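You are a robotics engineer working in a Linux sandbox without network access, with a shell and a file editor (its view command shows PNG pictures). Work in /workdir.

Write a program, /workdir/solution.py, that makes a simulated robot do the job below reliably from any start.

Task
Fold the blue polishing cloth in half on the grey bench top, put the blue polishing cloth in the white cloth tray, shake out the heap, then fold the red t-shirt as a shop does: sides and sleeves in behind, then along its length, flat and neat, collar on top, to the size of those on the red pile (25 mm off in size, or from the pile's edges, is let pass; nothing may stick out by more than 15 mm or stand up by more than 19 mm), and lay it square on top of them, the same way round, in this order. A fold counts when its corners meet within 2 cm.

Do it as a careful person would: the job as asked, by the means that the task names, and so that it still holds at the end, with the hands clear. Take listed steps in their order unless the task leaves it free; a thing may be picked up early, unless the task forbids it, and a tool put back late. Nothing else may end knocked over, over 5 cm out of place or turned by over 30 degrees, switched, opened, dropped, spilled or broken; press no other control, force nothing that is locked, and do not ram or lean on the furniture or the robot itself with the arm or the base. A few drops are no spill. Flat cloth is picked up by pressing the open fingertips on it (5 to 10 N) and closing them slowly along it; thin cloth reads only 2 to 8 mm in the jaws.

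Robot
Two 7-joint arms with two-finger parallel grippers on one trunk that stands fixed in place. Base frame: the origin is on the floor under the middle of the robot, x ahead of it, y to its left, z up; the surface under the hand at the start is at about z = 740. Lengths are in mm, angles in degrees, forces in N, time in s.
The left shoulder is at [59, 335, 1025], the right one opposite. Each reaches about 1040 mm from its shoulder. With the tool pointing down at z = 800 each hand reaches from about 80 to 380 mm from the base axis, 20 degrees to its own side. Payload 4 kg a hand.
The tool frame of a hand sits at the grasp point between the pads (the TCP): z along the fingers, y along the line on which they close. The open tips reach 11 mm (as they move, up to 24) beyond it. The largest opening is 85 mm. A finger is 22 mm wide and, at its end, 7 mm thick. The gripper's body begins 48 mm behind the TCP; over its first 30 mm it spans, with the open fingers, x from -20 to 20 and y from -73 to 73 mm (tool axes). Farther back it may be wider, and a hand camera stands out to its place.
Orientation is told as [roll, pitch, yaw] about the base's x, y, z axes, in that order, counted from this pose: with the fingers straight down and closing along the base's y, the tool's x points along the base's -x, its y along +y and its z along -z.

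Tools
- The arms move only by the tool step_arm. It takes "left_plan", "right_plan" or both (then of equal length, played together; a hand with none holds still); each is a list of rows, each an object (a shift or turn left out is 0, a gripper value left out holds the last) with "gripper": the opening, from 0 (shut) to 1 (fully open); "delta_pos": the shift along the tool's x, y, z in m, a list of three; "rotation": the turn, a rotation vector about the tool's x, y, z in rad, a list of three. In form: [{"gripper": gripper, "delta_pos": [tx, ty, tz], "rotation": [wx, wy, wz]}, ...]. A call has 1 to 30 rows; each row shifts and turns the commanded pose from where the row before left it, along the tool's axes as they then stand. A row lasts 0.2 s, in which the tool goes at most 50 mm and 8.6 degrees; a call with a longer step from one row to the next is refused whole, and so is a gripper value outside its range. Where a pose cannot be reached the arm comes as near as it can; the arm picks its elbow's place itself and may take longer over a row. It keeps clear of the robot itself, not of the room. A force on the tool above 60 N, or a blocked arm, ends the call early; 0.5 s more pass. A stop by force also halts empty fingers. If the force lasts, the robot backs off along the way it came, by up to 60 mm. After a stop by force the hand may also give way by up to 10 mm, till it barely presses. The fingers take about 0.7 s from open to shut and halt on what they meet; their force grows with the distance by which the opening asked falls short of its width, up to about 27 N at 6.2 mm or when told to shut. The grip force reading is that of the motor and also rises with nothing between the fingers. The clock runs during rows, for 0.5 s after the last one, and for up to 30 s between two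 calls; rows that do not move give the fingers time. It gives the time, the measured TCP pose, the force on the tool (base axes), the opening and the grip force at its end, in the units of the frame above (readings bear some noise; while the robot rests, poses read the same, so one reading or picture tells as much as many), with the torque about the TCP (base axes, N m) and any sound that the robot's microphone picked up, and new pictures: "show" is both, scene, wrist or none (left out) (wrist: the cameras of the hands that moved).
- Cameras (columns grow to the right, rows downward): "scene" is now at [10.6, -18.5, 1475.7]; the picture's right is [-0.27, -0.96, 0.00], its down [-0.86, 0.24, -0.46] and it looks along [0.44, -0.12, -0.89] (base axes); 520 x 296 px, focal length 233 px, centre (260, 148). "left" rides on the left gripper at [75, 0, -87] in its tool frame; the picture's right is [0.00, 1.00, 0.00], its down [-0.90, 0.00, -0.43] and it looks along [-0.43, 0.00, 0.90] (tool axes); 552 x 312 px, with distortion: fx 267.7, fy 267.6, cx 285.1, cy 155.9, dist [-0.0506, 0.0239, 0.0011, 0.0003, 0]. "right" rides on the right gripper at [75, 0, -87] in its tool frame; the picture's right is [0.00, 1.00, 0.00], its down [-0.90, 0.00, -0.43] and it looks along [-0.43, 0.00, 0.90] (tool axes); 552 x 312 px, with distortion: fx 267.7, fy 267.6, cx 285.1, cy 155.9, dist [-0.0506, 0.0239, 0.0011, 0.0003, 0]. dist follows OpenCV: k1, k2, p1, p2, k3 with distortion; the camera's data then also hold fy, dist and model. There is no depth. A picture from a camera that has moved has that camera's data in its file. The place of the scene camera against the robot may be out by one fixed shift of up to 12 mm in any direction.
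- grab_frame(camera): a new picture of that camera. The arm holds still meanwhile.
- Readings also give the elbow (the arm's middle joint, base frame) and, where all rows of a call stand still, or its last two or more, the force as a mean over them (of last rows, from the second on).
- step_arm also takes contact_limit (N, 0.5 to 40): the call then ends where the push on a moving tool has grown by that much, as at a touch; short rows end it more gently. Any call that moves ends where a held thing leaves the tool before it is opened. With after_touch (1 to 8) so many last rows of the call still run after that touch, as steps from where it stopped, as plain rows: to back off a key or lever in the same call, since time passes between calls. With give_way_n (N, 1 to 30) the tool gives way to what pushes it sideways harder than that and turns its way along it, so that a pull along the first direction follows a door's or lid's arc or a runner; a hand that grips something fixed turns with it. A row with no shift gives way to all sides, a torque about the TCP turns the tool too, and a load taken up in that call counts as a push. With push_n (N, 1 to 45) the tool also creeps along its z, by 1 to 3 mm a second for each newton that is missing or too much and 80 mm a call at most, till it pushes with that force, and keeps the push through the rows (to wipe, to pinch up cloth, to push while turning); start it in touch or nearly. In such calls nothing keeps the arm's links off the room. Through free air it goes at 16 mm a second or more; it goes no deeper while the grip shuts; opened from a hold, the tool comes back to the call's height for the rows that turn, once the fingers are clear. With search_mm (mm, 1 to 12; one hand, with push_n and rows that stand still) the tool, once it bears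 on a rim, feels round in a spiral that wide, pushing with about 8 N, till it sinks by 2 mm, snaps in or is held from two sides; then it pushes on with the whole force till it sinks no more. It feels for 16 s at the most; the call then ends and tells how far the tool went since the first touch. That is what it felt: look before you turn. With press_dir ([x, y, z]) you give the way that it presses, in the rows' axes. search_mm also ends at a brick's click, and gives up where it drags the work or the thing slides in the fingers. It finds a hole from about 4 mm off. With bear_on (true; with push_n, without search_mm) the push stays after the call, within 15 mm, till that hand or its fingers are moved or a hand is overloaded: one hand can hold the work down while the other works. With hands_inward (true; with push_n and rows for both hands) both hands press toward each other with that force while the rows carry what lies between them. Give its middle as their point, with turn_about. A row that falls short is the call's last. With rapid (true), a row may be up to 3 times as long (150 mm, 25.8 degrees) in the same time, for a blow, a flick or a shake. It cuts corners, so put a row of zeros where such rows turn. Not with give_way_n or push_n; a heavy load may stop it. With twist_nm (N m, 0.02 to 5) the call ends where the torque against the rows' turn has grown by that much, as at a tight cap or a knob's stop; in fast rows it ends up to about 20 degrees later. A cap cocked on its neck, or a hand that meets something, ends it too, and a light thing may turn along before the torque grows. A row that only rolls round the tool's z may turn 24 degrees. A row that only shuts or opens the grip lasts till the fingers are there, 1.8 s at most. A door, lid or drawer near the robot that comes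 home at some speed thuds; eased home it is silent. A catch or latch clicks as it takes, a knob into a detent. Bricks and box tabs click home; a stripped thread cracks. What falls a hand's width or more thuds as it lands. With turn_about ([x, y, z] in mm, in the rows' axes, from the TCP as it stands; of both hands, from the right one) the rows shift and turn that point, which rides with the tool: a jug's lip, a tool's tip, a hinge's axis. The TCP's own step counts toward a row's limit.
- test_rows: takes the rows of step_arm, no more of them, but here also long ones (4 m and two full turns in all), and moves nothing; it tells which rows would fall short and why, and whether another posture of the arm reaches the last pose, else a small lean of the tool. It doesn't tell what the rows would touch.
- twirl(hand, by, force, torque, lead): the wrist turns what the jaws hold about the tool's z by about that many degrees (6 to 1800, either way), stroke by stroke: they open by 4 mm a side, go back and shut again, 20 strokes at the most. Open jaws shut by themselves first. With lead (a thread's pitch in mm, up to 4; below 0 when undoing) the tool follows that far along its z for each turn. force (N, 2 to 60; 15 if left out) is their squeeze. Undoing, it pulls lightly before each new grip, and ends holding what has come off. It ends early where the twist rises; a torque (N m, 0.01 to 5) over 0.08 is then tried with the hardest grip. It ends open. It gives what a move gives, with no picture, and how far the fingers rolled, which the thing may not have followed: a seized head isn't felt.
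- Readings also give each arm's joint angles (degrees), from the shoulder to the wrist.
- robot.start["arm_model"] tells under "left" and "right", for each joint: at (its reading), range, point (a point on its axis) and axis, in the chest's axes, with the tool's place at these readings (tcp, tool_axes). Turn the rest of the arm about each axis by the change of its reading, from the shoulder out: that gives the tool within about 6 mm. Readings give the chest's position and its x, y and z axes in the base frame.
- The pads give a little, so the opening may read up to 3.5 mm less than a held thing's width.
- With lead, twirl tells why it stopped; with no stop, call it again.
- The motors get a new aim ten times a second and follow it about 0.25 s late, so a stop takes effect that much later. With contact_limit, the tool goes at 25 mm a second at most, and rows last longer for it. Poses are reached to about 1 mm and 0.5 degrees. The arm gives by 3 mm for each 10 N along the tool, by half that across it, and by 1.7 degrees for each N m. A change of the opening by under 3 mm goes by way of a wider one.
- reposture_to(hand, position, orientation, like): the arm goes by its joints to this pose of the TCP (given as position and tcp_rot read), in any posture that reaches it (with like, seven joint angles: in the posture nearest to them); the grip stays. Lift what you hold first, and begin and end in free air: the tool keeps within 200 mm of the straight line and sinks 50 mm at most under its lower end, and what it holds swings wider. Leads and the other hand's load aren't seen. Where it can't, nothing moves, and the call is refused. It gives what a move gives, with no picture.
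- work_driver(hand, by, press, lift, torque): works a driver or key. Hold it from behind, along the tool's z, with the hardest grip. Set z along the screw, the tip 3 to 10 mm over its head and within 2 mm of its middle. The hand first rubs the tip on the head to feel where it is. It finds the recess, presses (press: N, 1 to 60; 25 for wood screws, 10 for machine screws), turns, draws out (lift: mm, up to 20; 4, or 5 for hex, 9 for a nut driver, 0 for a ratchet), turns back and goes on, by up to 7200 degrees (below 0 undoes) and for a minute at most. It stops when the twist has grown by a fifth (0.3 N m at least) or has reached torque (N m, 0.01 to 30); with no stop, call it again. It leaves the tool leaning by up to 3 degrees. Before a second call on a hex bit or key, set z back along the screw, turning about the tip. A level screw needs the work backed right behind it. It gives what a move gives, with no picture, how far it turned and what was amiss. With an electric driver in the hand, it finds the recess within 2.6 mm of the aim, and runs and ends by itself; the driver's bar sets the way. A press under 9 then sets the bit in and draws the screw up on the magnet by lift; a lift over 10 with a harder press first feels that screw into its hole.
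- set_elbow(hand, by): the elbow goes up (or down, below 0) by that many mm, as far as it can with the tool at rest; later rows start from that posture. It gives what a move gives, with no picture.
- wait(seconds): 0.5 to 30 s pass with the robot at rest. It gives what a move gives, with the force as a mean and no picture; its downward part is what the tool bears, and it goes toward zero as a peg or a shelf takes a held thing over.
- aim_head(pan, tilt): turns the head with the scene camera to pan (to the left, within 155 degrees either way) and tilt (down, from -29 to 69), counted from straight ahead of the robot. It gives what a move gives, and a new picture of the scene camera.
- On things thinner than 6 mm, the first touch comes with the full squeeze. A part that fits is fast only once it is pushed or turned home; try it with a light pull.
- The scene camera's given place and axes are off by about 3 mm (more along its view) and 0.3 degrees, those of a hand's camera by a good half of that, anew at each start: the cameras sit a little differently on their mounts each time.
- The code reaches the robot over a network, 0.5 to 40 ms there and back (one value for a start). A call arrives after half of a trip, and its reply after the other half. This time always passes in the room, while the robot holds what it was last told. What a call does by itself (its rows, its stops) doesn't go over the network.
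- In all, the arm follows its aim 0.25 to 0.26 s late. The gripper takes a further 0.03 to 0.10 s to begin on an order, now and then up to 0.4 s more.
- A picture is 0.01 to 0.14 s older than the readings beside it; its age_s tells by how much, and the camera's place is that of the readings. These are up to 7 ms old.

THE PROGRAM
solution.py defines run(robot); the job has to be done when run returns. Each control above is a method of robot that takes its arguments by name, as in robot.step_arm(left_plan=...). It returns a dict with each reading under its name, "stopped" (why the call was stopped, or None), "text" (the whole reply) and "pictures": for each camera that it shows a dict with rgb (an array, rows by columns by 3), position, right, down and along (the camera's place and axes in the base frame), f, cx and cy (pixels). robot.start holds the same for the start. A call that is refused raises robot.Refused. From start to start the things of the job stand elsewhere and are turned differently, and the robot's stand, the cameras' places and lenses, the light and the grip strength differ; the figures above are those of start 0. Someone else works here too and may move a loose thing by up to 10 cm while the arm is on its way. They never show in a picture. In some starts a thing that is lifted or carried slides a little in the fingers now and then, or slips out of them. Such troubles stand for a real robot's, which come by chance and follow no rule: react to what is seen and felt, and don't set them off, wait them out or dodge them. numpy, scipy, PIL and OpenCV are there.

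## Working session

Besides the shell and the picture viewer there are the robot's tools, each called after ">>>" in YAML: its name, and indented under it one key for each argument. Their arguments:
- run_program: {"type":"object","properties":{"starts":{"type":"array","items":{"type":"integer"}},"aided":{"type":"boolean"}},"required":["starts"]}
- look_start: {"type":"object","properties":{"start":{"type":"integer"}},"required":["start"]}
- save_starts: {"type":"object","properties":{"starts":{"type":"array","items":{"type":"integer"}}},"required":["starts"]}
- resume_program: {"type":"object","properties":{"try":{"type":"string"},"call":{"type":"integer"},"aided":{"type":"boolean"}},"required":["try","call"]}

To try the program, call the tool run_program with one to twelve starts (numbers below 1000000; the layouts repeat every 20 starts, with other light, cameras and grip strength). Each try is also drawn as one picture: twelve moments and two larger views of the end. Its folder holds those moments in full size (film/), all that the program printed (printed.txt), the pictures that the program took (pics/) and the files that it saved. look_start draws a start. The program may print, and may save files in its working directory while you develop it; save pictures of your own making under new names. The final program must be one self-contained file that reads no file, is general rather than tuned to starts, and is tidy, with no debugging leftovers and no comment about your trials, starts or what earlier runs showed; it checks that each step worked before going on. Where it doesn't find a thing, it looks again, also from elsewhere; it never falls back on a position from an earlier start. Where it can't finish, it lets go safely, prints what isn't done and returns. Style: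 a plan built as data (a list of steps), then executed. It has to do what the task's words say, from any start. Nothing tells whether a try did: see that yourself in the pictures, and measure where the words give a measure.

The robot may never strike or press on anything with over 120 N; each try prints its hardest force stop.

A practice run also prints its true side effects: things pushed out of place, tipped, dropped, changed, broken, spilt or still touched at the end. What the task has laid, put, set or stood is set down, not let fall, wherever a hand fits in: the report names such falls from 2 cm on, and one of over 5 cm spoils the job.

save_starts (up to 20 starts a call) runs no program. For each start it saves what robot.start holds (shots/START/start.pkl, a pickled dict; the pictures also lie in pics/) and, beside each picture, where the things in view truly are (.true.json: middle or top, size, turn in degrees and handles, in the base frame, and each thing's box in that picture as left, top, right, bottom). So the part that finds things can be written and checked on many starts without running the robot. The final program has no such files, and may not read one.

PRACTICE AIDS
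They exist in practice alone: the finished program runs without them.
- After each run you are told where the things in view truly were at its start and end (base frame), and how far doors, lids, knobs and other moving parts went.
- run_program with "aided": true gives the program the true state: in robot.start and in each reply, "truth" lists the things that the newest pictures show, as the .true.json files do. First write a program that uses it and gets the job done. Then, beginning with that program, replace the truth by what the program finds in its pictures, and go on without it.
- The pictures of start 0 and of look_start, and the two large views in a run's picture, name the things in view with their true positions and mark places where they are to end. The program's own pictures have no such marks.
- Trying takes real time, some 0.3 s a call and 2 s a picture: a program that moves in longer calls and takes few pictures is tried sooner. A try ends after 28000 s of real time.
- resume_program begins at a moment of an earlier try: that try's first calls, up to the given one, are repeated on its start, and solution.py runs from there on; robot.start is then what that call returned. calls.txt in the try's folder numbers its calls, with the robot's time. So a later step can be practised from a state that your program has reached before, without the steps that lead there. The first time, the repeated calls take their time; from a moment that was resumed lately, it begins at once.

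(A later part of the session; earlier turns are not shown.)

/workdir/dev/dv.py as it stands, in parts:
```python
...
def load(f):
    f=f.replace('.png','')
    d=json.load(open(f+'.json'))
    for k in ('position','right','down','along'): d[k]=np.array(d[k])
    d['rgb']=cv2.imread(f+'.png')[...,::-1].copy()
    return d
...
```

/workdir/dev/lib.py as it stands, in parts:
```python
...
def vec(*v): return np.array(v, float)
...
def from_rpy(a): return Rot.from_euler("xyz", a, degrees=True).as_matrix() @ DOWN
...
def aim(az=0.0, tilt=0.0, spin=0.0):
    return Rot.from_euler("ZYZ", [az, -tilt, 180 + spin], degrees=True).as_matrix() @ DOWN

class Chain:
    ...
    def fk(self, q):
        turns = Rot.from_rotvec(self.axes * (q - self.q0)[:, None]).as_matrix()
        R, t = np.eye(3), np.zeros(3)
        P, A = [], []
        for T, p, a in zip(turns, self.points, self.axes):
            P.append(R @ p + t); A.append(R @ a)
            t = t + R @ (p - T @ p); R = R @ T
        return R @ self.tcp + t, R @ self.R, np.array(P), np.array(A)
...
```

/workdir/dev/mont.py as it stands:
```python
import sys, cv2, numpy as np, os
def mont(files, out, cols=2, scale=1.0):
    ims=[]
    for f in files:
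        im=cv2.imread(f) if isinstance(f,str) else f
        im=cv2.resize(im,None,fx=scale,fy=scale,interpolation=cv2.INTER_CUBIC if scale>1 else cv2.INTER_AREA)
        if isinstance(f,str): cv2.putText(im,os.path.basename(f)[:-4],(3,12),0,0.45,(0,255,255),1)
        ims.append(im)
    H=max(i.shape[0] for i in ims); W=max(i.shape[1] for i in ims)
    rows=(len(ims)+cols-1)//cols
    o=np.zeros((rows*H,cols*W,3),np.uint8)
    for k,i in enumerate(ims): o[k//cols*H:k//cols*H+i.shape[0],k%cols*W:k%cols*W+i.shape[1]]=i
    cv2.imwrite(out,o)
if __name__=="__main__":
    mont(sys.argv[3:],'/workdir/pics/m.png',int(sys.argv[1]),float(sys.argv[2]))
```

>>> run_program:
  starts: [0,1,2,3,4,5,6,7,8,9,10,11]
  aided: true

```text
start 0: the program ran to its end; ended at 42 s after 40 calls; force stops 0; side effects: none; picture: runs/005_start0/film.png
truly, at the start (base frame, mm): blue polishing cloth middle [722.0, 288.0, 741.0], its own corners [[594.0, 419.0, 742.0], [589.0, 169.0, 741.0], [842.0, 162.0, 741.0], [846.0, 412.0, 741.0]], 100% lying open; grey bench top top [598.0, -165.0, 740.0], turned -90.0 degrees; white cloth tray top [427.0, 221.0, 744.0], turned -101.0 degrees; red t-shirt middle [462.0, -133.0, 784.0], its own corners (two of the hem, then the upper outer ends) [[368.0, -140.0, 743.0], [472.0, -114.0, 742.0], [381.0, -258.0, 752.0], [393.0, -73.0, 741.0]], the middle of its top edge [571.0, -164.0, 744.0], 12% lying open; white cloth tray middle [427.0, 221.0, 752.0], turned -101.0 degrees
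truly, at the end (base frame, mm): blue polishing cloth middle [722.0, 288.0, 741.0], its own corners [[594.0, 419.0, 742.0], [589.0, 169.0, 741.0], [842.0, 162.0, 741.0], [846.0, 412.0, 741.0]], 100% lying open; grey bench top top [598.0, -165.0, 740.0], turned -90.0 degrees; white cloth tray top [427.0, 221.0, 744.0], turned -101.0 degrees; red t-shirt middle [462.0, -133.0, 784.0], its own corners (two of the hem, then the upper outer ends) [[368.0, -140.0, 743.0], [472.0, -114.0, 742.0], [381.0, -258.0, 752.0], [393.0, -73.0, 741.0]], the middle of its top edge [571.0, -164.0, 744.0], 12% lying open; white cloth tray middle [427.0, 221.0, 752.0], turned -101.0 degrees; folded red t-shirt middle [447.0, -571.0, 777.0], turned -101.0 degrees; folded red t-shirt middle [442.0, -564.0, 758.0], turned -104.0 degrees; shirt board middle [446.0, -568.0, 744.0], turned -102.0 degrees

start 1: the program ran to its end; ended at 31 s after 15 calls; force stops 0; side effects: none; picture: runs/005_start1/film.png
truly, at the start (base frame, mm): blue polishing cloth middle [722.0, 288.0, 741.0], its own corners [[594.0, 419.0, 742.0], [589.0, 169.0, 741.0], [842.0, 162.0, 741.0], [846.0, 412.0, 741.0]], 100% lying open; white cloth tray top [368.0, 218.0, 744.0], turned -76.0 degrees; red t-shirt middle [462.0, -133.0, 784.0], its own corners (two of the hem, then the upper outer ends) [[368.0, -140.0, 743.0], [472.0, -114.0, 742.0], [381.0, -258.0, 752.0], [393.0, -73.0, 741.0]], the middle of its top edge [571.0, -164.0, 744.0], 12% lying open; white cloth tray middle [368.0, 218.0, 752.0], turned -76.0 degrees
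truly, at the end (base frame, mm): blue polishing cloth middle [734.0, 301.0, 741.0], its own corners [[597.0, 417.0, 742.0], [617.0, 168.0, 741.0], [859.0, 206.0, 741.0], [844.0, 426.0, 741.0]], 100% lying open; grey bench top top [598.0, -165.0, 740.0], turned -90.0 degrees; white cloth tray top [368.0, 218.0, 744.0], turned -76.0 degrees; red t-shirt middle [462.0, -133.0, 784.0], its own corners (two of the hem, then the upper outer ends) [[368.0, -140.0, 743.0], [472.0, -114.0, 742.0], [381.0, -258.0, 752.0], [393.0, -73.0, 741.0]], the middle of its top edge [571.0, -164.0, 744.0], 12% lying open; white cloth tray middle [368.0, 218.0, 752.0], turned -76.0 degrees; folded red t-shirt middle [495.0, -524.0, 777.0], turned -77.0 degrees; folded red t-shirt middle [487.0, -520.0, 758.0], turned -80.0 degrees; shirt board middle [493.0, -522.0, 744.0], turned -79.0 degrees

start 2: the program ran to its end; ended at 29 s after 14 calls; force stops 0; side effects: none; picture: runs/005_start2/film.png
truly, at the start (base frame, mm): blue polishing cloth middle [722.0, 288.0, 741.0], its own corners [[594.0, 419.0, 742.0], [589.0, 169.0, 741.0], [842.0, 162.0, 741.0], [846.0, 412.0, 741.0]], 100% lying open; grey bench top top [598.0, -165.0, 740.0], turned -90.0 degrees; white cloth tray top [421.0, 247.0, 744.0], turned -107.0 degrees; red t-shirt middle [477.0, -154.0, 794.0], its own corners (two of the hem, then the upper outer ends) [[560.0, -193.0, 742.0], [535.0, -175.0, 742.0], [566.0, -105.0, 766.0], [555.0, -113.0, 741.0]], the middle of its top edge [448.0, -144.0, 827.0], 10% lying open; white cloth tray middle [421.0, 247.0, 752.0], turned -107.0 degrees
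truly, at the end (base frame, mm): blue polishing cloth middle [658.0, 323.0, 745.0], its own corners [[557.0, 420.0, 742.0], [621.0, 181.0, 741.0], [767.0, 292.0, 741.0], [596.0, 418.0, 755.0]], 54% lying open; grey bench top top [598.0, -165.0, 740.0], turned -90.0 degrees; white cloth tray top [421.0, 247.0, 744.0], turned -107.0 degrees; red t-shirt middle [477.0, -154.0, 794.0], its own corners (two of the hem, then the upper outer ends) [[560.0, -193.0, 742.0], [535.0, -175.0, 742.0], [566.0, -105.0, 766.0], [555.0, -113.0, 741.0]], the middle of its top edge [448.0, -144.0, 827.0], 10% lying open; white cloth tray middle [421.0, 247.0, 752.0], turned -107.0 degrees; folded red t-shirt middle [521.0, -539.0, 777.0], turned -101.0 degrees; folded red t-shirt middle [517.0, -533.0, 758.0], turned -104.0 degrees; shirt board middle [520.0, -537.0, 744.0], turned -102.0 degrees

start 3: the program ran to its end; ended at 28 s after 13 calls; force stops 0; side effects: none; picture: runs/005_start3/film.png
truly, at the start (base frame, mm): blue polishing cloth middle [722.0, 288.0, 741.0], its own corners [[594.0, 419.0, 742.0], [589.0, 170.0, 741.0], [842.0, 163.0, 741.0], [846.0, 412.0, 741.0]], 100% lying open; grey bench top top [598.0, -165.0, 740.0], turned -90.0 degrees; white cloth tray top [418.0, 247.0, 744.0], turned -80.0 degrees; red t-shirt middle [462.0, -132.0, 784.0], its own corners (two of the hem, then the upper outer ends) [[368.0, -140.0, 743.0], [472.0, -114.0, 742.0], [381.0, -258.0, 752.0], [393.0, -73.0, 741.0]], the middle of its top edge [571.0, -164.0, 744.0], 12% lying open; white cloth tray middle [418.0, 247.0, 752.0], turned -80.0 degrees
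truly, at the end (base frame, mm): blue polishing cloth middle [776.0, 314.0, 744.0], its own corners [[839.0, 411.0, 754.0], [649.0, 314.0, 741.0], [831.0, 175.0, 741.0], [847.0, 418.0, 741.0]], 58% lying open; grey bench top top [598.0, -165.0, 740.0], turned -90.0 degrees; white cloth tray top [418.0, 247.0, 744.0], turned -80.0 degrees; red t-shirt middle [462.0, -132.0, 784.0], its own corners (two of the hem, then the upper outer ends) [[368.0, -140.0, 743.0], [472.0, -114.0, 742.0], [381.0, -258.0, 752.0], [393.0, -73.0, 741.0]], the middle of its top edge [571.0, -164.0, 744.0], 12% lying open; white cloth tray middle [418.0, 247.0, 752.0], turned -80.0 degrees

start 4: the program ran to its end; ended at 33 s after 14 calls; force stops 0; side effects: none; picture: runs/005_start4/film.png
truly, at the start (base frame, mm): blue polishing cloth middle [722.0, 288.0, 741.0], its own corners [[594.0, 419.0, 742.0], [589.0, 169.0, 741.0], [842.0, 162.0, 741.0], [846.0, 412.0, 741.0]], 100% lying open; white cloth tray top [350.0, 286.0, 744.0], turned -81.0 degrees; red t-shirt middle [462.0, -157.0, 794.0], its own corners (two of the hem, then the upper outer ends) [[380.0, -118.0, 742.0], [405.0, -136.0, 742.0], [374.0, -205.0, 766.0], [385.0, -198.0, 741.0]], the middle of its top edge [492.0, -167.0, 827.0], 10% lying open; white cloth tray middle [350.0, 286.0, 752.0], turned -81.0 degrees
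truly, at the end (base frame, mm): blue polishing cloth middle [807.0, 286.0, 744.0], its own corners [[822.0, 398.0, 744.0], [826.0, 177.0, 744.0], [823.0, 161.0, 741.0], [845.0, 405.0, 741.0]], 45% lying open; grey bench top top [598.0, -165.0, 740.0], turned -90.0 degrees; white cloth tray top [350.0, 286.0, 744.0], turned -81.0 degrees; red t-shirt middle [462.0, -157.0, 794.0], its own corners (two of the hem, then the upper outer ends) [[380.0, -118.0, 742.0], [405.0, -136.0, 742.0], [374.0, -205.0, 766.0], [385.0, -198.0, 741.0]], the middle of its top edge [492.0, -167.0, 827.0], 10% lying open; white cloth tray middle [350.0, 286.0, 752.0], turned -81.0 degrees

start 5: the program ran to its end; ended at 27 s after 14 calls; force stops 0; side effects: none; picture: runs/005_start5/film.png
truly, at the start (base frame, mm): blue polishing cloth middle [722.0, 288.0, 741.0], its own corners [[594.0, 419.0, 742.0], [589.0, 169.0, 741.0], [842.0, 162.0, 741.0], [846.0, 412.0, 741.0]], 100% lying open; grey bench top top [598.0, -165.0, 740.0], turned -90.0 degrees; white cloth tray top [354.0, 212.0, 744.0], turned -93.0 degrees; red t-shirt middle [462.0, -133.0, 784.0], its own corners (two of the hem, then the upper outer ends) [[368.0, -140.0, 743.0], [472.0, -114.0, 742.0], [381.0, -258.0, 752.0], [393.0, -73.0, 741.0]], the middle of its top edge [571.0, -164.0, 744.0], 12% lying open; white cloth tray middle [354.0, 212.0, 752.0], turned -93.0 degrees
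truly, at the end (base frame, mm): blue polishing cloth middle [758.0, 267.0, 746.0], its own corners [[647.0, 313.0, 742.0], [813.0, 159.0, 748.0], [820.0, 151.0, 741.0], [820.0, 398.0, 741.0]], 54% lying open; grey bench top top [598.0, -165.0, 740.0], turned -90.0 degrees; white cloth tray top [354.0, 212.0, 744.0], turned -93.0 degrees; red t-shirt middle [462.0, -133.0, 784.0], its own corners (two of the hem, then the upper outer ends) [[368.0, -140.0, 743.0], [472.0, -114.0, 742.0], [381.0, -258.0, 752.0], [393.0, -73.0, 741.0]], the middle of its top edge [571.0, -164.0, 744.0], 12% lying open; white cloth tray middle [354.0, 212.0, 752.0], turned -93.0 degrees; folded red t-shirt middle [497.0, -570.0, 777.0], turned -71.0 degrees; folded red t-shirt middle [489.0, -567.0, 758.0], turned -73.0 degrees; shirt board middle [495.0, -568.0, 744.0], turned -72.0 degrees

start 6: the program ran to its end; ended at 24 s after 13 calls; force stops 0; side effects: none; picture: runs/005_start6/film.png
truly, at the start (base frame, mm): blue polishing cloth middle [722.0, 288.0, 741.0], its own corners [[594.0, 419.0, 742.0], [589.0, 169.0, 741.0], [842.0, 162.0, 741.0], [846.0, 412.0, 741.0]], 100% lying open; grey bench top top [598.0, -165.0, 740.0], turned -90.0 degrees; white cloth tray top [439.0, 267.0, 744.0], turned -94.0 degrees; red t-shirt middle [478.0, -178.0, 784.0], its own corners (two of the hem, then the upper outer ends) [[572.0, -170.0, 743.0], [468.0, -196.0, 742.0], [559.0, -53.0, 752.0], [547.0, -237.0, 741.0]], the middle of its top edge [369.0, -146.0, 744.0], 12% lying open; white cloth tray middle [439.0, 267.0, 752.0], turned -94.0 degrees
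truly, at the end (base frame, mm): blue polishing cloth middle [713.0, 236.0, 746.0], its own corners [[615.0, 144.0, 741.0], [589.0, 201.0, 741.0], [839.0, 188.0, 741.0], [795.0, 257.0, 759.0]], 49% lying open; grey bench top top [598.0, -165.0, 740.0], turned -90.0 degrees; white cloth tray top [439.0, 267.0, 744.0], turned -94.0 degrees; red t-shirt middle [478.0, -178.0, 784.0], its own corners (two of the hem, then the upper outer ends) [[572.0, -170.0, 743.0], [468.0, -196.0, 742.0], [559.0, -53.0, 752.0], [547.0, -237.0, 741.0]], the middle of its top edge [369.0, -146.0, 744.0], 12% lying open; white cloth tray middle [439.0, 267.0, 752.0], turned -94.0 degrees

start 7: the program ran to its end; ended at 32 s after 14 calls; force stops 0; side effects: none; picture: runs/005_start7/film.png
truly, at the start (base frame, mm): blue polishing cloth middle [722.0, 288.0, 741.0], its own corners [[594.0, 419.0, 742.0], [589.0, 169.0, 741.0], [842.0, 162.0, 741.0], [846.0, 412.0, 741.0]], 100% lying open; grey bench top top [598.0, -165.0, 740.0], turned -90.0 degrees; white cloth tray top [414.0, 218.0, 744.0], turned -70.0 degrees; red t-shirt middle [478.0, -178.0, 784.0], its own corners (two of the hem, then the upper outer ends) [[572.0, -170.0, 743.0], [468.0, -196.0, 742.0], [559.0, -53.0, 752.0], [547.0, -237.0, 741.0]], the middle of its top edge [369.0, -146.0, 744.0], 12% lying open; white cloth tray middle [414.0, 218.0, 752.0], turned -70.0 degrees
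truly, at the end (base frame, mm): blue polishing cloth middle [761.0, 281.0, 744.0], its own corners [[786.0, 393.0, 748.0], [699.0, 268.0, 748.0], [806.0, 158.0, 741.0], [803.0, 406.0, 741.0]], 46% lying open; grey bench top top [598.0, -165.0, 740.0], turned -90.0 degrees; white cloth tray top [414.0, 218.0, 744.0], turned -70.0 degrees; red t-shirt middle [478.0, -178.0, 784.0], its own corners (two of the hem, then the upper outer ends) [[572.0, -170.0, 743.0], [468.0, -196.0, 742.0], [559.0, -53.0, 752.0], [547.0, -237.0, 741.0]], the middle of its top edge [369.0, -146.0, 744.0], 12% lying open; white cloth tray middle [414.0, 218.0, 752.0], turned -70.0 degrees; folded red t-shirt middle [480.0, -545.0, 777.0], turned -111.0 degrees; folded red t-shirt middle [476.0, -537.0, 758.0], turned -114.0 degrees; shirt board middle [479.0, -542.0, 744.0], turned -112.0 degrees

start 8: the program ran to its end; ended at 30 s after 13 calls; force stops 0; side effects: none; picture: runs/005_start8/film.png
truly, at the start (base frame, mm): blue polishing cloth middle [722.0, 288.0, 741.0], its own corners [[594.0, 419.0, 742.0], [589.0, 170.0, 741.0], [842.0, 163.0, 741.0], [846.0, 412.0, 741.0]], 100% lying open; grey bench top top [598.0, -165.0, 740.0], turned -90.0 degrees; white cloth tray top [349.0, 229.0, 744.0], turned -94.0 degrees; red t-shirt middle [478.0, -153.0, 794.0], its own corners (two of the hem, then the upper outer ends) [[560.0, -192.0, 742.0], [535.0, -175.0, 742.0], [566.0, -105.0, 766.0], [555.0, -112.0, 741.0]], the middle of its top edge [448.0, -144.0, 827.0], 10% lying open; white cloth tray middle [349.0, 229.0, 752.0], turned -94.0 degrees
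truly, at the end (base frame, mm): blue polishing cloth middle [641.0, 288.0, 745.0], its own corners [[597.0, 420.0, 742.0], [598.0, 170.0, 741.0], [675.0, 223.0, 751.0], [693.0, 290.0, 751.0]], 41% lying open; grey bench top top [598.0, -165.0, 740.0], turned -90.0 degrees; white cloth tray top [349.0, 229.0, 744.0], turned -94.0 degrees; red t-shirt middle [478.0, -153.0, 794.0], its own corners (two of the hem, then the upper outer ends) [[560.0, -192.0, 742.0], [535.0, -175.0, 742.0], [566.0, -105.0, 766.0], [555.0, -112.0, 741.0]], the middle of its top edge [448.0, -144.0, 827.0], 10% lying open; white cloth tray middle [349.0, 229.0, 752.0], turned -94.0 degrees

start 9: the program ran to its end; ended at 33 s after 14 calls; force stops 0; side effects: none; picture: runs/005_start9/film.png
truly, at the start (base frame, mm): blue polishing cloth middle [722.0, 288.0, 741.0], its own corners [[594.0, 419.0, 742.0], [589.0, 169.0, 741.0], [842.0, 162.0, 741.0], [846.0, 412.0, 741.0]], 100% lying open; grey bench top top [598.0, -165.0, 740.0], turned -90.0 degrees; white cloth tray top [411.0, 205.0, 744.0], turned -113.0 degrees; red t-shirt middle [462.0, -133.0, 784.0], its own corners (two of the hem, then the upper outer ends) [[368.0, -140.0, 743.0], [472.0, -114.0, 742.0], [381.0, -258.0, 752.0], [393.0, -73.0, 741.0]], the middle of its top edge [571.0, -164.0, 744.0], 12% lying open; white cloth tray middle [411.0, 205.0, 752.0], turned -113.0 degrees
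truly, at the end (base frame, mm): blue polishing cloth middle [741.0, 243.0, 746.0], its own corners [[682.0, 339.0, 741.0], [606.0, 184.0, 741.0], [857.0, 164.0, 741.0], [835.0, 189.0, 753.0]], 56% lying open; grey bench top top [598.0, -165.0, 740.0], turned -90.0 degrees; white cloth tray top [411.0, 205.0, 744.0], turned -113.0 degrees; red t-shirt middle [462.0, -133.0, 784.0], its own corners (two of the hem, then the upper outer ends) [[368.0, -140.0, 743.0], [472.0, -114.0, 742.0], [381.0, -258.0, 752.0], [393.0, -73.0, 741.0]], the middle of its top edge [571.0, -164.0, 744.0], 12% lying open; white cloth tray middle [411.0, 205.0, 752.0], turned -113.0 degrees; folded red t-shirt middle [490.0, -556.0, 777.0], turned -102.0 degrees; folded red t-shirt middle [486.0, -549.0, 758.0], turned -105.0 degrees; shirt board middle [489.0, -554.0, 744.0], turned -103.0 degrees

start 10: the program ran to its end; ended at 39 s after 14 calls; force stops 0; side effects: none; picture: runs/005_start10/film.png
truly, at the start (base frame, mm): blue polishing cloth middle [722.0, 288.0, 741.0], its own corners [[594.0, 419.0, 742.0], [589.0, 169.0, 741.0], [842.0, 162.0, 741.0], [846.0, 412.0, 741.0]], 100% lying open; white cloth tray top [400.0, 196.0, 744.0], turned -70.0 degrees; red t-shirt middle [462.0, -157.0, 794.0], its own corners (two of the hem, then the upper outer ends) [[380.0, -118.0, 742.0], [405.0, -136.0, 742.0], [374.0, -205.0, 766.0], [385.0, -198.0, 741.0]], the middle of its top edge [492.0, -167.0, 827.0], 10% lying open; white cloth tray middle [400.0, 196.0, 752.0], turned -70.0 degrees
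truly, at the end (base frame, mm): blue polishing cloth middle [666.0, 319.0, 745.0], its own corners [[561.0, 423.0, 742.0], [622.0, 181.0, 741.0], [774.0, 264.0, 741.0], [621.0, 420.0, 744.0]], 55% lying open; grey bench top top [598.0, -165.0, 740.0], turned -90.0 degrees; white cloth tray top [400.0, 196.0, 744.0], turned -70.0 degrees; red t-shirt middle [462.0, -157.0, 794.0], its own corners (two of the hem, then the upper outer ends) [[380.0, -118.0, 742.0], [405.0, -136.0, 742.0], [374.0, -205.0, 766.0], [385.0, -198.0, 741.0]], the middle of its top edge [492.0, -167.0, 827.0], 10% lying open; white cloth tray middle [400.0, 196.0, 752.0], turned -70.0 degrees

start 11: the program ran to its end; ended at 23 s after 10 calls; force stops 0; side effects: none; picture: runs/005_start11/film.png
truly, at the start (base frame, mm): blue polishing cloth middle [722.0, 288.0, 741.0], its own corners [[594.0, 419.0, 742.0], [589.0, 169.0, 741.0], [842.0, 162.0, 741.0], [846.0, 412.0, 741.0]], 100% lying open; white cloth tray top [369.0, 262.0, 744.0], turned -89.0 degrees; red t-shirt middle [462.0, -133.0, 784.0], its own corners (two of the hem, then the upper outer ends) [[368.0, -140.0, 743.0], [472.0, -114.0, 742.0], [381.0, -258.0, 752.0], [393.0, -73.0, 741.0]], the middle of its top edge [571.0, -164.0, 744.0], 12% lying open; white cloth tray middle [369.0, 262.0, 752.0], turned -89.0 degrees
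truly, at the end (base frame, mm): blue polishing cloth middle [722.0, 288.0, 741.0], its own corners [[594.0, 419.0, 742.0], [589.0, 169.0, 741.0], [842.0, 162.0, 741.0], [846.0, 412.0, 741.0]], 100% lying open; grey bench top top [598.0, -165.0, 740.0], turned -90.0 degrees; white cloth tray top [368.0, 261.0, 744.0], turned -89.0 degrees; red t-shirt middle [462.0, -133.0, 784.0], its own corners (two of the hem, then the upper outer ends) [[368.0, -140.0, 743.0], [472.0, -114.0, 742.0], [381.0, -258.0, 752.0], [393.0, -73.0, 741.0]], the middle of its top edge [571.0, -164.0, 744.0], 12% lying open; white cloth tray middle [368.0, 261.0, 752.0], turned -89.0 degrees; folded red t-shirt middle [448.0, -609.0, 777.0], turned -86.0 degrees; folded red t-shirt middle [442.0, -604.0, 758.0], turned -89.0 degrees; shirt board middle [446.0, -607.0, 744.0], turned -87.0 degrees
```

```bash
cd /workdir; for i in 0 1 2 3 4 5 6 7 8 9 10 11; do echo $i $(stat -c %y runs/005_start$i/solution.py | cut -c12-19) $(stat -c %y runs/005_start$i/log.txt | cut -c12-19); done; head -22 runs/005_start0/log.txt; grep -A1 -E "step_arm" runs/005_start0/log.txt | tail -n +7 | grep -oE "w[0-9]+ t.*\]|l \[.*o[0-9.]+" | awk '/^w/{printf "\n%s",$0;next}{printf " | %s %s",$4,$7}'
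```

```text
0 13:40:13 13:40:46
1 13:40:49 13:41:27
2 13:40:54 13:41:30
3 13:40:53 13:41:25
4 13:40:15 13:41:07
5 13:40:53 13:41:29
6 13:40:14 13:40:52
7 13:40:13 13:41:06
8 13:40:53 13:41:31
9 13:40:54 13:41:33
10 13:40:16 13:41:12
11 13:40:13 13:40:36
[1 1s t=2.0] step_arm  rows=7  
    l [520.6, 300.7, 999.7] F[0.4, -1.0, -0.6] o85.5 j[-11, 25, -22, 85, 10, 72, 168] 
    r [520.3, -300.9, 999.9] F[0.0, -0.6, -0.7] o85.2 j[1, 23, -3, 86, 1, 71, 176]
[2 4s t=5.3] step_arm spin  
    l [520.3, 299.7, 1000.0] F[-0.6, 0.2, -0.6] o85.5 j[48, 45, 87, 88, -45, 89, 37] 
    r [520.2, -299.2, 999.8] F[0.3, -1.0, 0.5] o85.2 j[48, 43, 84, 88, -43, 87, 35]
[3 5s t=6.6] set_elbow   
    l [520.3, 300.1, 999.5] F[-0.3, 0.9, -0.1] o85.5 j[48, 56, 102, 88, -56, 101, 46]
[302.5, 78.9, 1252.3]
[4 5s t=7.9] set_elbow   
    r [520.3, -299.5, 999.4] F[-0.7, -0.2, 0.8] o85.2 j[48, 54, 99, 88, -53, 98, 45]
[295.4, -80.2, 1269.1]
[5 6s t=9.3] aim_head  
[6 8s t=12.1] step_arm w85 t0 model [700.   50.  751.1] rows=11  
    l [699.6, 49.1, 756.9] F[1.2, 0.4, -0.4] o85.5 j[40, 83, 82, 38, -80, 91, -3]
[7 9s t=12.8] step_arm  rows=1  
    l [699.9, 49.2, 754.7] F[-0.3, 0.6, -0.1] o85.5 j[40, 83, 82, 38, -80, 90, -3]
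[8 9s t=13.5] step_arm  rows=1  
    l [700.4, 50.2, 752.1] F[0.4, -0.6, 0.4] o85.5 j[40, 84, 82, 38, -80, 90, -3]
[9 9s t=14.2] step_arm  rows=1  
    l [701.2, 49.5, 750.8] F[-0.2, -0.6, 1.0] o85.5 j[40, 84, 82, 38, -80, 90, -3]
[10 10s t=14.9] step_arm  rows=1  

w85 t0 model [700.   50.  751.1] | 756.9] -0.4] | 754.7] -0.1] | 752.1] 0.4] | 750.8] 1.0] | 750.7] 3.0]
w60 t0 model [700.  50. 759.] | 762.2] 0.4] | 760.0] -0.1] | 758.7] 1.3] | 758.7] 3.2] | 758.6] 5.2]
w40 t0 model [700.   50.  762.6] | 762.4] -1.5] | 762.4] 1.7] | 762.4] 4.2] | 762.3] 6.4] | 762.3] 9.4]
w20 t0 model [700.   50.  764.2] | 764.1] 2.3] | 764.1] 5.3] | 764.1] 9.2] | 764.1] 11.6] | 764.0] 15.0]
w0 t0 model [700.  50. 764.] | 763.8] 8.7] | 763.8] 10.6] | 763.8] 13.5] | 763.8] 16.3] | 763.8] 19.2]
w40 t20 model [702.6  50.  765. ] | 764.6] 12.4] | 764.6] 12.5] | 764.2] 14.2] | 764.2] 17.5] | 764.2] 20.0]
w40 t45 model [691.8  50.  763.7] | 770.6] 0.4] | 768.5] 0.1] | 766.3] 0.2] | 764.9] 0.2] | 764.9] 5.0]
```

```bash
cd /workdir; for i in 3 4 11; do echo == $i; tail -n +14 runs/005_start$i/log.txt | grep -v "^{" | cut -c1-200| sed 's/hand out of reach, approached as far as the arm can//; s/(1 is at the shoulder)//'; done; python3 dev/mont.py 4 0.7 $(for i in 4 6 7 8; do ls runs/005_start$i/pics/*left.png | tail -3;  ls runs/005_start$i/pics/*scene.png | tail -1; done)
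```

```text
== 3
[6 9s t=14.6] step_arm hover rows=15  
    l [601.7, 395.0, 768.9] F[-0.1, 1.1, 0.0] o39.6 j[132, -59, 125, 119, 116, 37, -87] 
    r [596.6, 191.1, 768.0] F[-0.2, -0.6, 0.4] o40.2 j[80, 88, 91, 66, -86, 62, -5]
[7 10s t=15.4] step_arm press rows=1  
    l [601.4, 394.8, 766.8] F[0.5, 0.4, -0.5] o39.6 j[132, -60, 125, 119, 116, 37, -87] 
    r [596.6, 191.2, 766.4] F[-1.1, 0.4, 0.6] o40.2 j[80, 88, 90, 65, -86, 62, -5]
[8 11s t=16.1] step_arm press rows=1  
    l [601.5, 394.7, 766.1] F[-0.7, 0.1, 3.4] o39.6 j[132, -60, 125, 119, 116, 37, -87] 
    r [596.6, 191.4, 766.1] F[0.1, 0.6, 1.5] o40.2 j[80, 88, 90, 65, -86, 62, -5]
[9 12s t=16.8] step_arm press rows=1  
    l [601.6, 394.7, 766.1] F[-1.3, -0.6, 4.8] o39.6 j[132, -60, 124, 119, 117, 38, -87] 
    r [596.7, 191.5, 766.0] F[-0.8, 0.4, 4.5] o40.8 j[80, 88, 90, 65, -85, 62, -6]
[10 13s t=17.5] step_arm press rows=1  
    l [601.6, 394.6, 766.1] F[-1.0, 0.1, 6.0] o39.6 j[132, -60, 124, 119, 117, 38, -87] 
    r [597.1, 191.5, 765.8] F[-0.6, -1.1, 5.7] o40.8 j[80, 88, 90, 65, -85, 61, -6]
[11 19s t=20.5] step_arm close rows=6  
    l [601.5, 395.0, 767.7] F[0.0, 1.3, 7.8] o2.1 j[132, -60, 124, 119, 116, 37, -87] 
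    r [597.6, 191.0, 767.2] F[-0.4, -0.8, 5.2] o0.2 j[81, 88, 90, 66, -85, 61, -6]
[12 27s t=24.0] step_arm fold rows=14  
    l [840.0, 396.9, 773.0] F[-0.6, -0.6, 2.2] o2.1 j[160, -80, 117, 35, 65, 69, -11] 
    r [824.2, 175.7, 769.5] F[0.1, 0.1, 0.7] o0.2 j[50, 90, 87, 33, -98, 46, 16]
[13 31s t=28.3] step_arm  rows=16  
    l [698.9, 288.9, 920.9] F[0.0, 0.2, 0.3] o85.4 j[148, -51, 116, 88, 67, 54, -50] 
    r [520.3, -201.5, 1000.3] F[0.9, 0.0, -0.4] o34.0 j[72, 50, 108, 112, -71, 80, 69]
== 4
[6 9s t=12.7] step_arm hover rows=14  
    l [599.4, 401.7, 769.8] F[0.2, -0.5, -0.4] o26.6 j[-54, 82, -83, 116, 115, 67, -69] 
    r [597.4, 185.6, 770.6] F[-0.3, -0.5, 0.1] o26.4 j[81, 90, 95, 67, -90, 65, -4]
[7 10s t=13.4] step_arm press rows=1  
    l [600.2, 401.7, 768.0] F[0.9, 0.7, 0.5] o26.6 j[-54, 83, -82, 116, 115, 67, -69] 
    r [597.5, 185.4, 768.5] F[0.6, -0.1, -0.6] o26.4 j[81, 90, 95, 67, -90, 65, -4]
[8 12s t=14.3] step_arm press rows=1  
    l [601.0, 402.0, 767.4] F[-0.6, 0.2, 3.3] o26.6 j[-54, 83, -82, 116, 115, 67, -69] 
    r [597.4, 185.4, 767.4] F[0.1, -0.3, 2.3] o26.4 j[81, 90, 95, 67, -90, 65, -4]
[9 13s t=15.0] step_arm press rows=1  
    l [601.0, 401.9, 767.3] F[-0.2, 0.8, 3.2] o26.6 j[-54, 83, -82, 116, 115, 67, -69] 
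    r [597.5, 185.4, 767.3] F[0.4, -0.3, 3.1] o26.4 j[81, 90, 95, 67, -90, 64, -4]
[10 15s t=15.8] step_arm press rows=1  
    l [601.2, 401.9, 767.2] F[-1.5, 0.3, 6.4] o26.6 j[-54, 83, -82, 116, 115, 67, -69] 
    r [597.5, 185.5, 767.3] F[-0.3, -0.4, 4.1] o26.4 j[81, 90, 95, 67, -90, 64, -4]
[11 17s t=16.5] step_arm press rows=1  
    l [601.3, 401.9, 767.2] F[-2.1, -0.1, 6.7] o26.6 j[-54, 83, -82, 116, 115, 67, -69] 
    r [597.5, 185.5, 767.2] F[-1.3, -1.2, 6.1] o26.4 j[81, 90, 95, 67, -90, 64, -4]
[12 35s t=23.8] step_arm close rows=6  
    l [600.4, 395.9, 768.1] F[0.2, -5.4, 6.2] o6.4 j[-54, 83, -82, 116, 116, 67, -70] 
    r [594.8, 191.9, 767.7] F[0.4, 5.9, 5.4] o4.8 j[81, 90, 94, 67, -90, 64, -4]
[13 44s t=27.2] step_arm fold rows=14  
    l [841.3, 386.6, 772.4] F[-1.0, -13.3, 1.9] o1.8 j[-17, 86, -84, 30, 85, 76, -12] 
    r [819.4, 181.1, 772.1] F[0.0, 13.3, 1.0] o2.0 j[51, 91, 90, 35, -103, 47, 17]
[14 51s t=33.0] step_arm  rows=16  
    l [701.4, 301.5, 914.7] F[-0.1, -0.2, -0.3] o85.5 j[-32, 67, -87, 85, 88, 75, -56] 
    r [518.7, -205.4, 1005.3] F[-1.0, -0.2, 0.2] o33.8 j[71, 54, 112, 111, -71, 84, 68]
== 11
[6 10s t=12.8] step_arm  rows=15  
    l [464.9, 263.2, 772.0] F[-0.9, -0.8, -0.3] o34.5 j[-33, 87, -96, 111, 85, 95, 10]
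[7 11s t=14.5] step_arm  rows=3  
    l [464.8, 263.3, 771.9] F[0.1, 0.5, 0.3] o3.0 j[-33, 87, -96, 111, 85, 95, 10]
[8 15s t=18.0] step_arm  rows=15  
    l [399.4, 470.9, 771.9] F[1.2, 0.2, 0.4] o3.0 j[-68, 85, -94, 120, 84, 91, -52]
[9 19s t=21.6] step_arm  rows=15  
    l [467.1, 263.0, 773.3] F[0.3, -0.4, -0.4] o3.0 j[-33, 87, -96, 111, 85, 95, 10]
[10 21s t=23.1] step_arm  rows=3  
    l [466.3, 265.2, 853.5] F[-0.2, -0.8, -0.3] o34.3 j[-33, 80, -103, 108, 76, 99, 12]
```

View /workdir/pics/m.png

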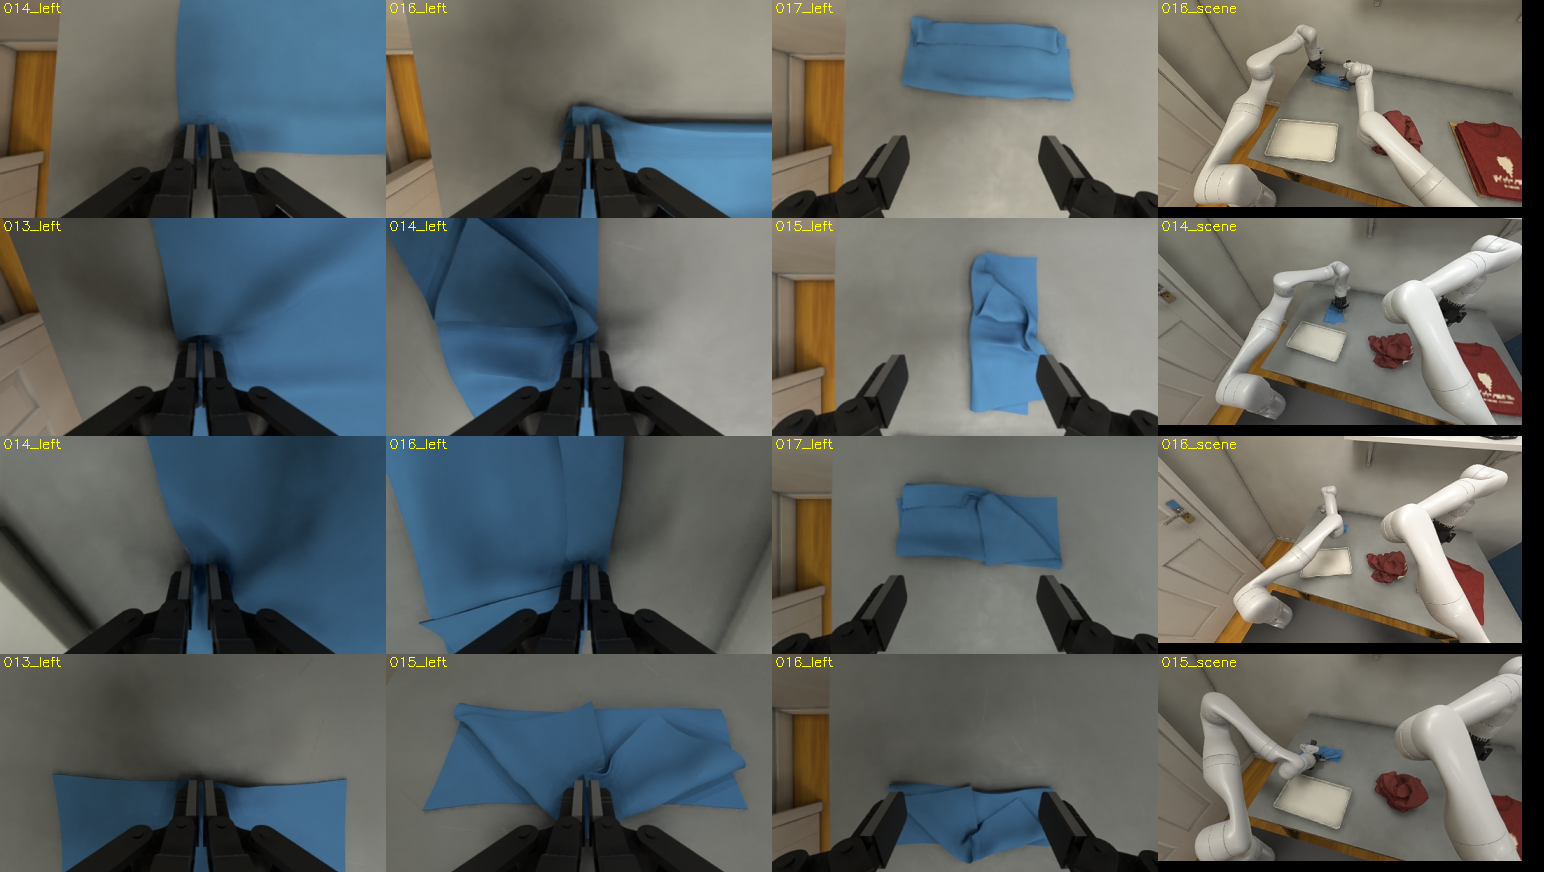

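```bash
cd /workdir/dev; cat > k2.py <<'EOF'
from lib import *
s=pickle.load(open('../shots/0/start.pkl','rb'))
def follow(c,q,p1,R1,n=60,W=np.ones(7),w=None):
    q=np.radians(q); p0,R0,_,_=c.fk(q)
    if p1 is None: p1=p0
    if w is None: w=Rot.from_matrix(R0.T@R1).as_rotvec()
    for i in range(1,n+1):
        p=p0+(p1-p0)*i/n; R=R0@Rot.from_rotvec(w*i/n).as_matrix()
        for _ in range(3):
            pp,RR,P,A=c.fk(q); e=np.r_[(p-pp)/300,Rot.from_matrix(R@RR.T).as_rotvec()]
            J=np.vstack([np.cross(A,pp-P).T/300,A.T])
            q=q+W*(J.T@np.linalg.solve(J*W@J.T+1e-5*np.eye(6),e))
    return np.degrees(q).round()
L=Chain(s,'left');Rr=Chain(s,'right')
print(follow(L,[-11,25,-22,85,10,72,168],None,None,w=vec(0,0,-np.pi)),[48,45,87,88,-45,89,37])
print(follow(L,[48,56,102,88,-56,101,46],vec(699.6,49.1,756.9),aim()),[40,83,82,38,-80,91,-3])
print(follow(L,[-54, 83, -82, 116, 116, 67, -70],vec(841.3, 386.6, 772.4),aim(0,15)),[-17, 86, -84, 30, 85, 76, -12])
print(follow(L,[-33, 87, -96, 111, 85, 95, 10],vec(399.4, 470.9, 771.9),aim(90,0,-90)),[-68, 85, -94, 120, 84, 91, -52])
print(follow(L,[-13, -7, -11, 105, -3, 57, 3],vec(520,330,1200),aim(-46,70)),[-8, 7, 35, 110, -76, 82, 114])
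print(follow(L,[-7, 7, 37, 110, -76, 82, 115],vec(375.1, 70.3, 1064.7),aim(-47,60)),[-64, -30, -55, 145, -100, 65, 116])
print(follow(Rr,[-11, -7, -9, 104, -2, 58, 3],vec(461.9, -133.5, 828.0),aim(26,0)),[14, 36, -18, 103, 16, 43, -15])
print(follow(Rr,[-9, -4, -7, 63, -2, 62, 2],vec(523.1, -328.3, 1198.7),aim(43,70)),[73, -34, 80, 113, -40, 36, 86])
print(follow(Rr,[-42.7, 56.1, -62.6, 66.4, 42.3, 107.3, 167.1],vec(480.2, -138.9, 999.4),from_rpy([0,25,0])),[-4.5, 54.0, -63.3, 59.0, 27.8, 107.1, 131.8])
print(follow(L,[-89, -43, -109, 126, -134, 50, 116],vec(466.8, 48.6, 1701.6),aim(-34,85)),[-122, -12, -93, 16, -66, 77, 9])
EOF
python3 k2.py; head -12 ../runs/005_start4/log.txt
```

```text
[15. 23. 17. 86. -7. 72.  3.] [48, 45, 87, 88, -45, 89, 37]
[ 40.  84.  84.  38. -81.  91.  -3.] [40, 83, 82, 38, -80, 91, -3]
[-17.  86. -86.  32.  88.  76. -15.] [-17, 86, -84, 30, 85, 76, -12]
[-67.  86. -95. 120.  84.  92. -53.] [-68, 85, -94, 120, 84, 91, -52]
[-13.   7.  29. 110. -76.  81. 114.] [-8, 7, 35, 110, -76, 82, 114]
[  16.  -11.   -8.  145. -119.   24.  132.] [-64, -30, -55, 145, -100, 65, 116]
[ 13.  36. -18. 103.  16.  43. -14.] [14, 36, -18, 103, 16, 43, -15]
[ -5.   5.  36. 112. -77.  78. 114.] [73, -34, 80, 113, -40, 36, 86]
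[ -5.  54. -63.  59.  28. 107. 132.] [-4.5, 54.0, -63.3, 59.0, 27.8, 107.1, 131.8]
[-125.  -11. -104.   15.  -57.   76.    8.] [-122, -12, -93, 16, -66, 77, 9]
[1 2s t=2.0] step_arm  rows=7  
    l [519.9, 299.9, 998.9] F[0.3, -0.6, -0.2] o84.8 j[28, 25, 36, 87, -15, 72, -170] 
    r [519.3, -300.3, 999.1] F[0.3, 0.1, 0.3] o85.4 j[2, 23, -3, 86, 1, 71, 176]
[2 4s t=5.5] step_arm spin  
    l [519.6, 300.4, 999.0] F[-0.5, 0.4, 0.4] o84.8 j[-37, 53, -90, 85, 53, 93, -49] 
    r [519.3, -299.3, 1000.0] F[-0.5, -0.2, 0.3] o85.4 j[49, 44, 86, 88, -44, 88, 37]
[3 5s t=6.7] set_elbow   
    l [519.9, 300.1, 999.0] F[0.8, 0.6, -0.3] o84.8 j[-36, 61, -102, 85, 62, 103, -56]
[347.5, 554.2, 1233.8]
[4 6s t=8.0] set_elbow   
    r [519.4, -299.3, 1000.1] F[0.3, 0.7, -0.2] o85.4 j[48, 55, 100, 88, -55, 100, 46]
[300.8, -79.8, 1262.6]
```

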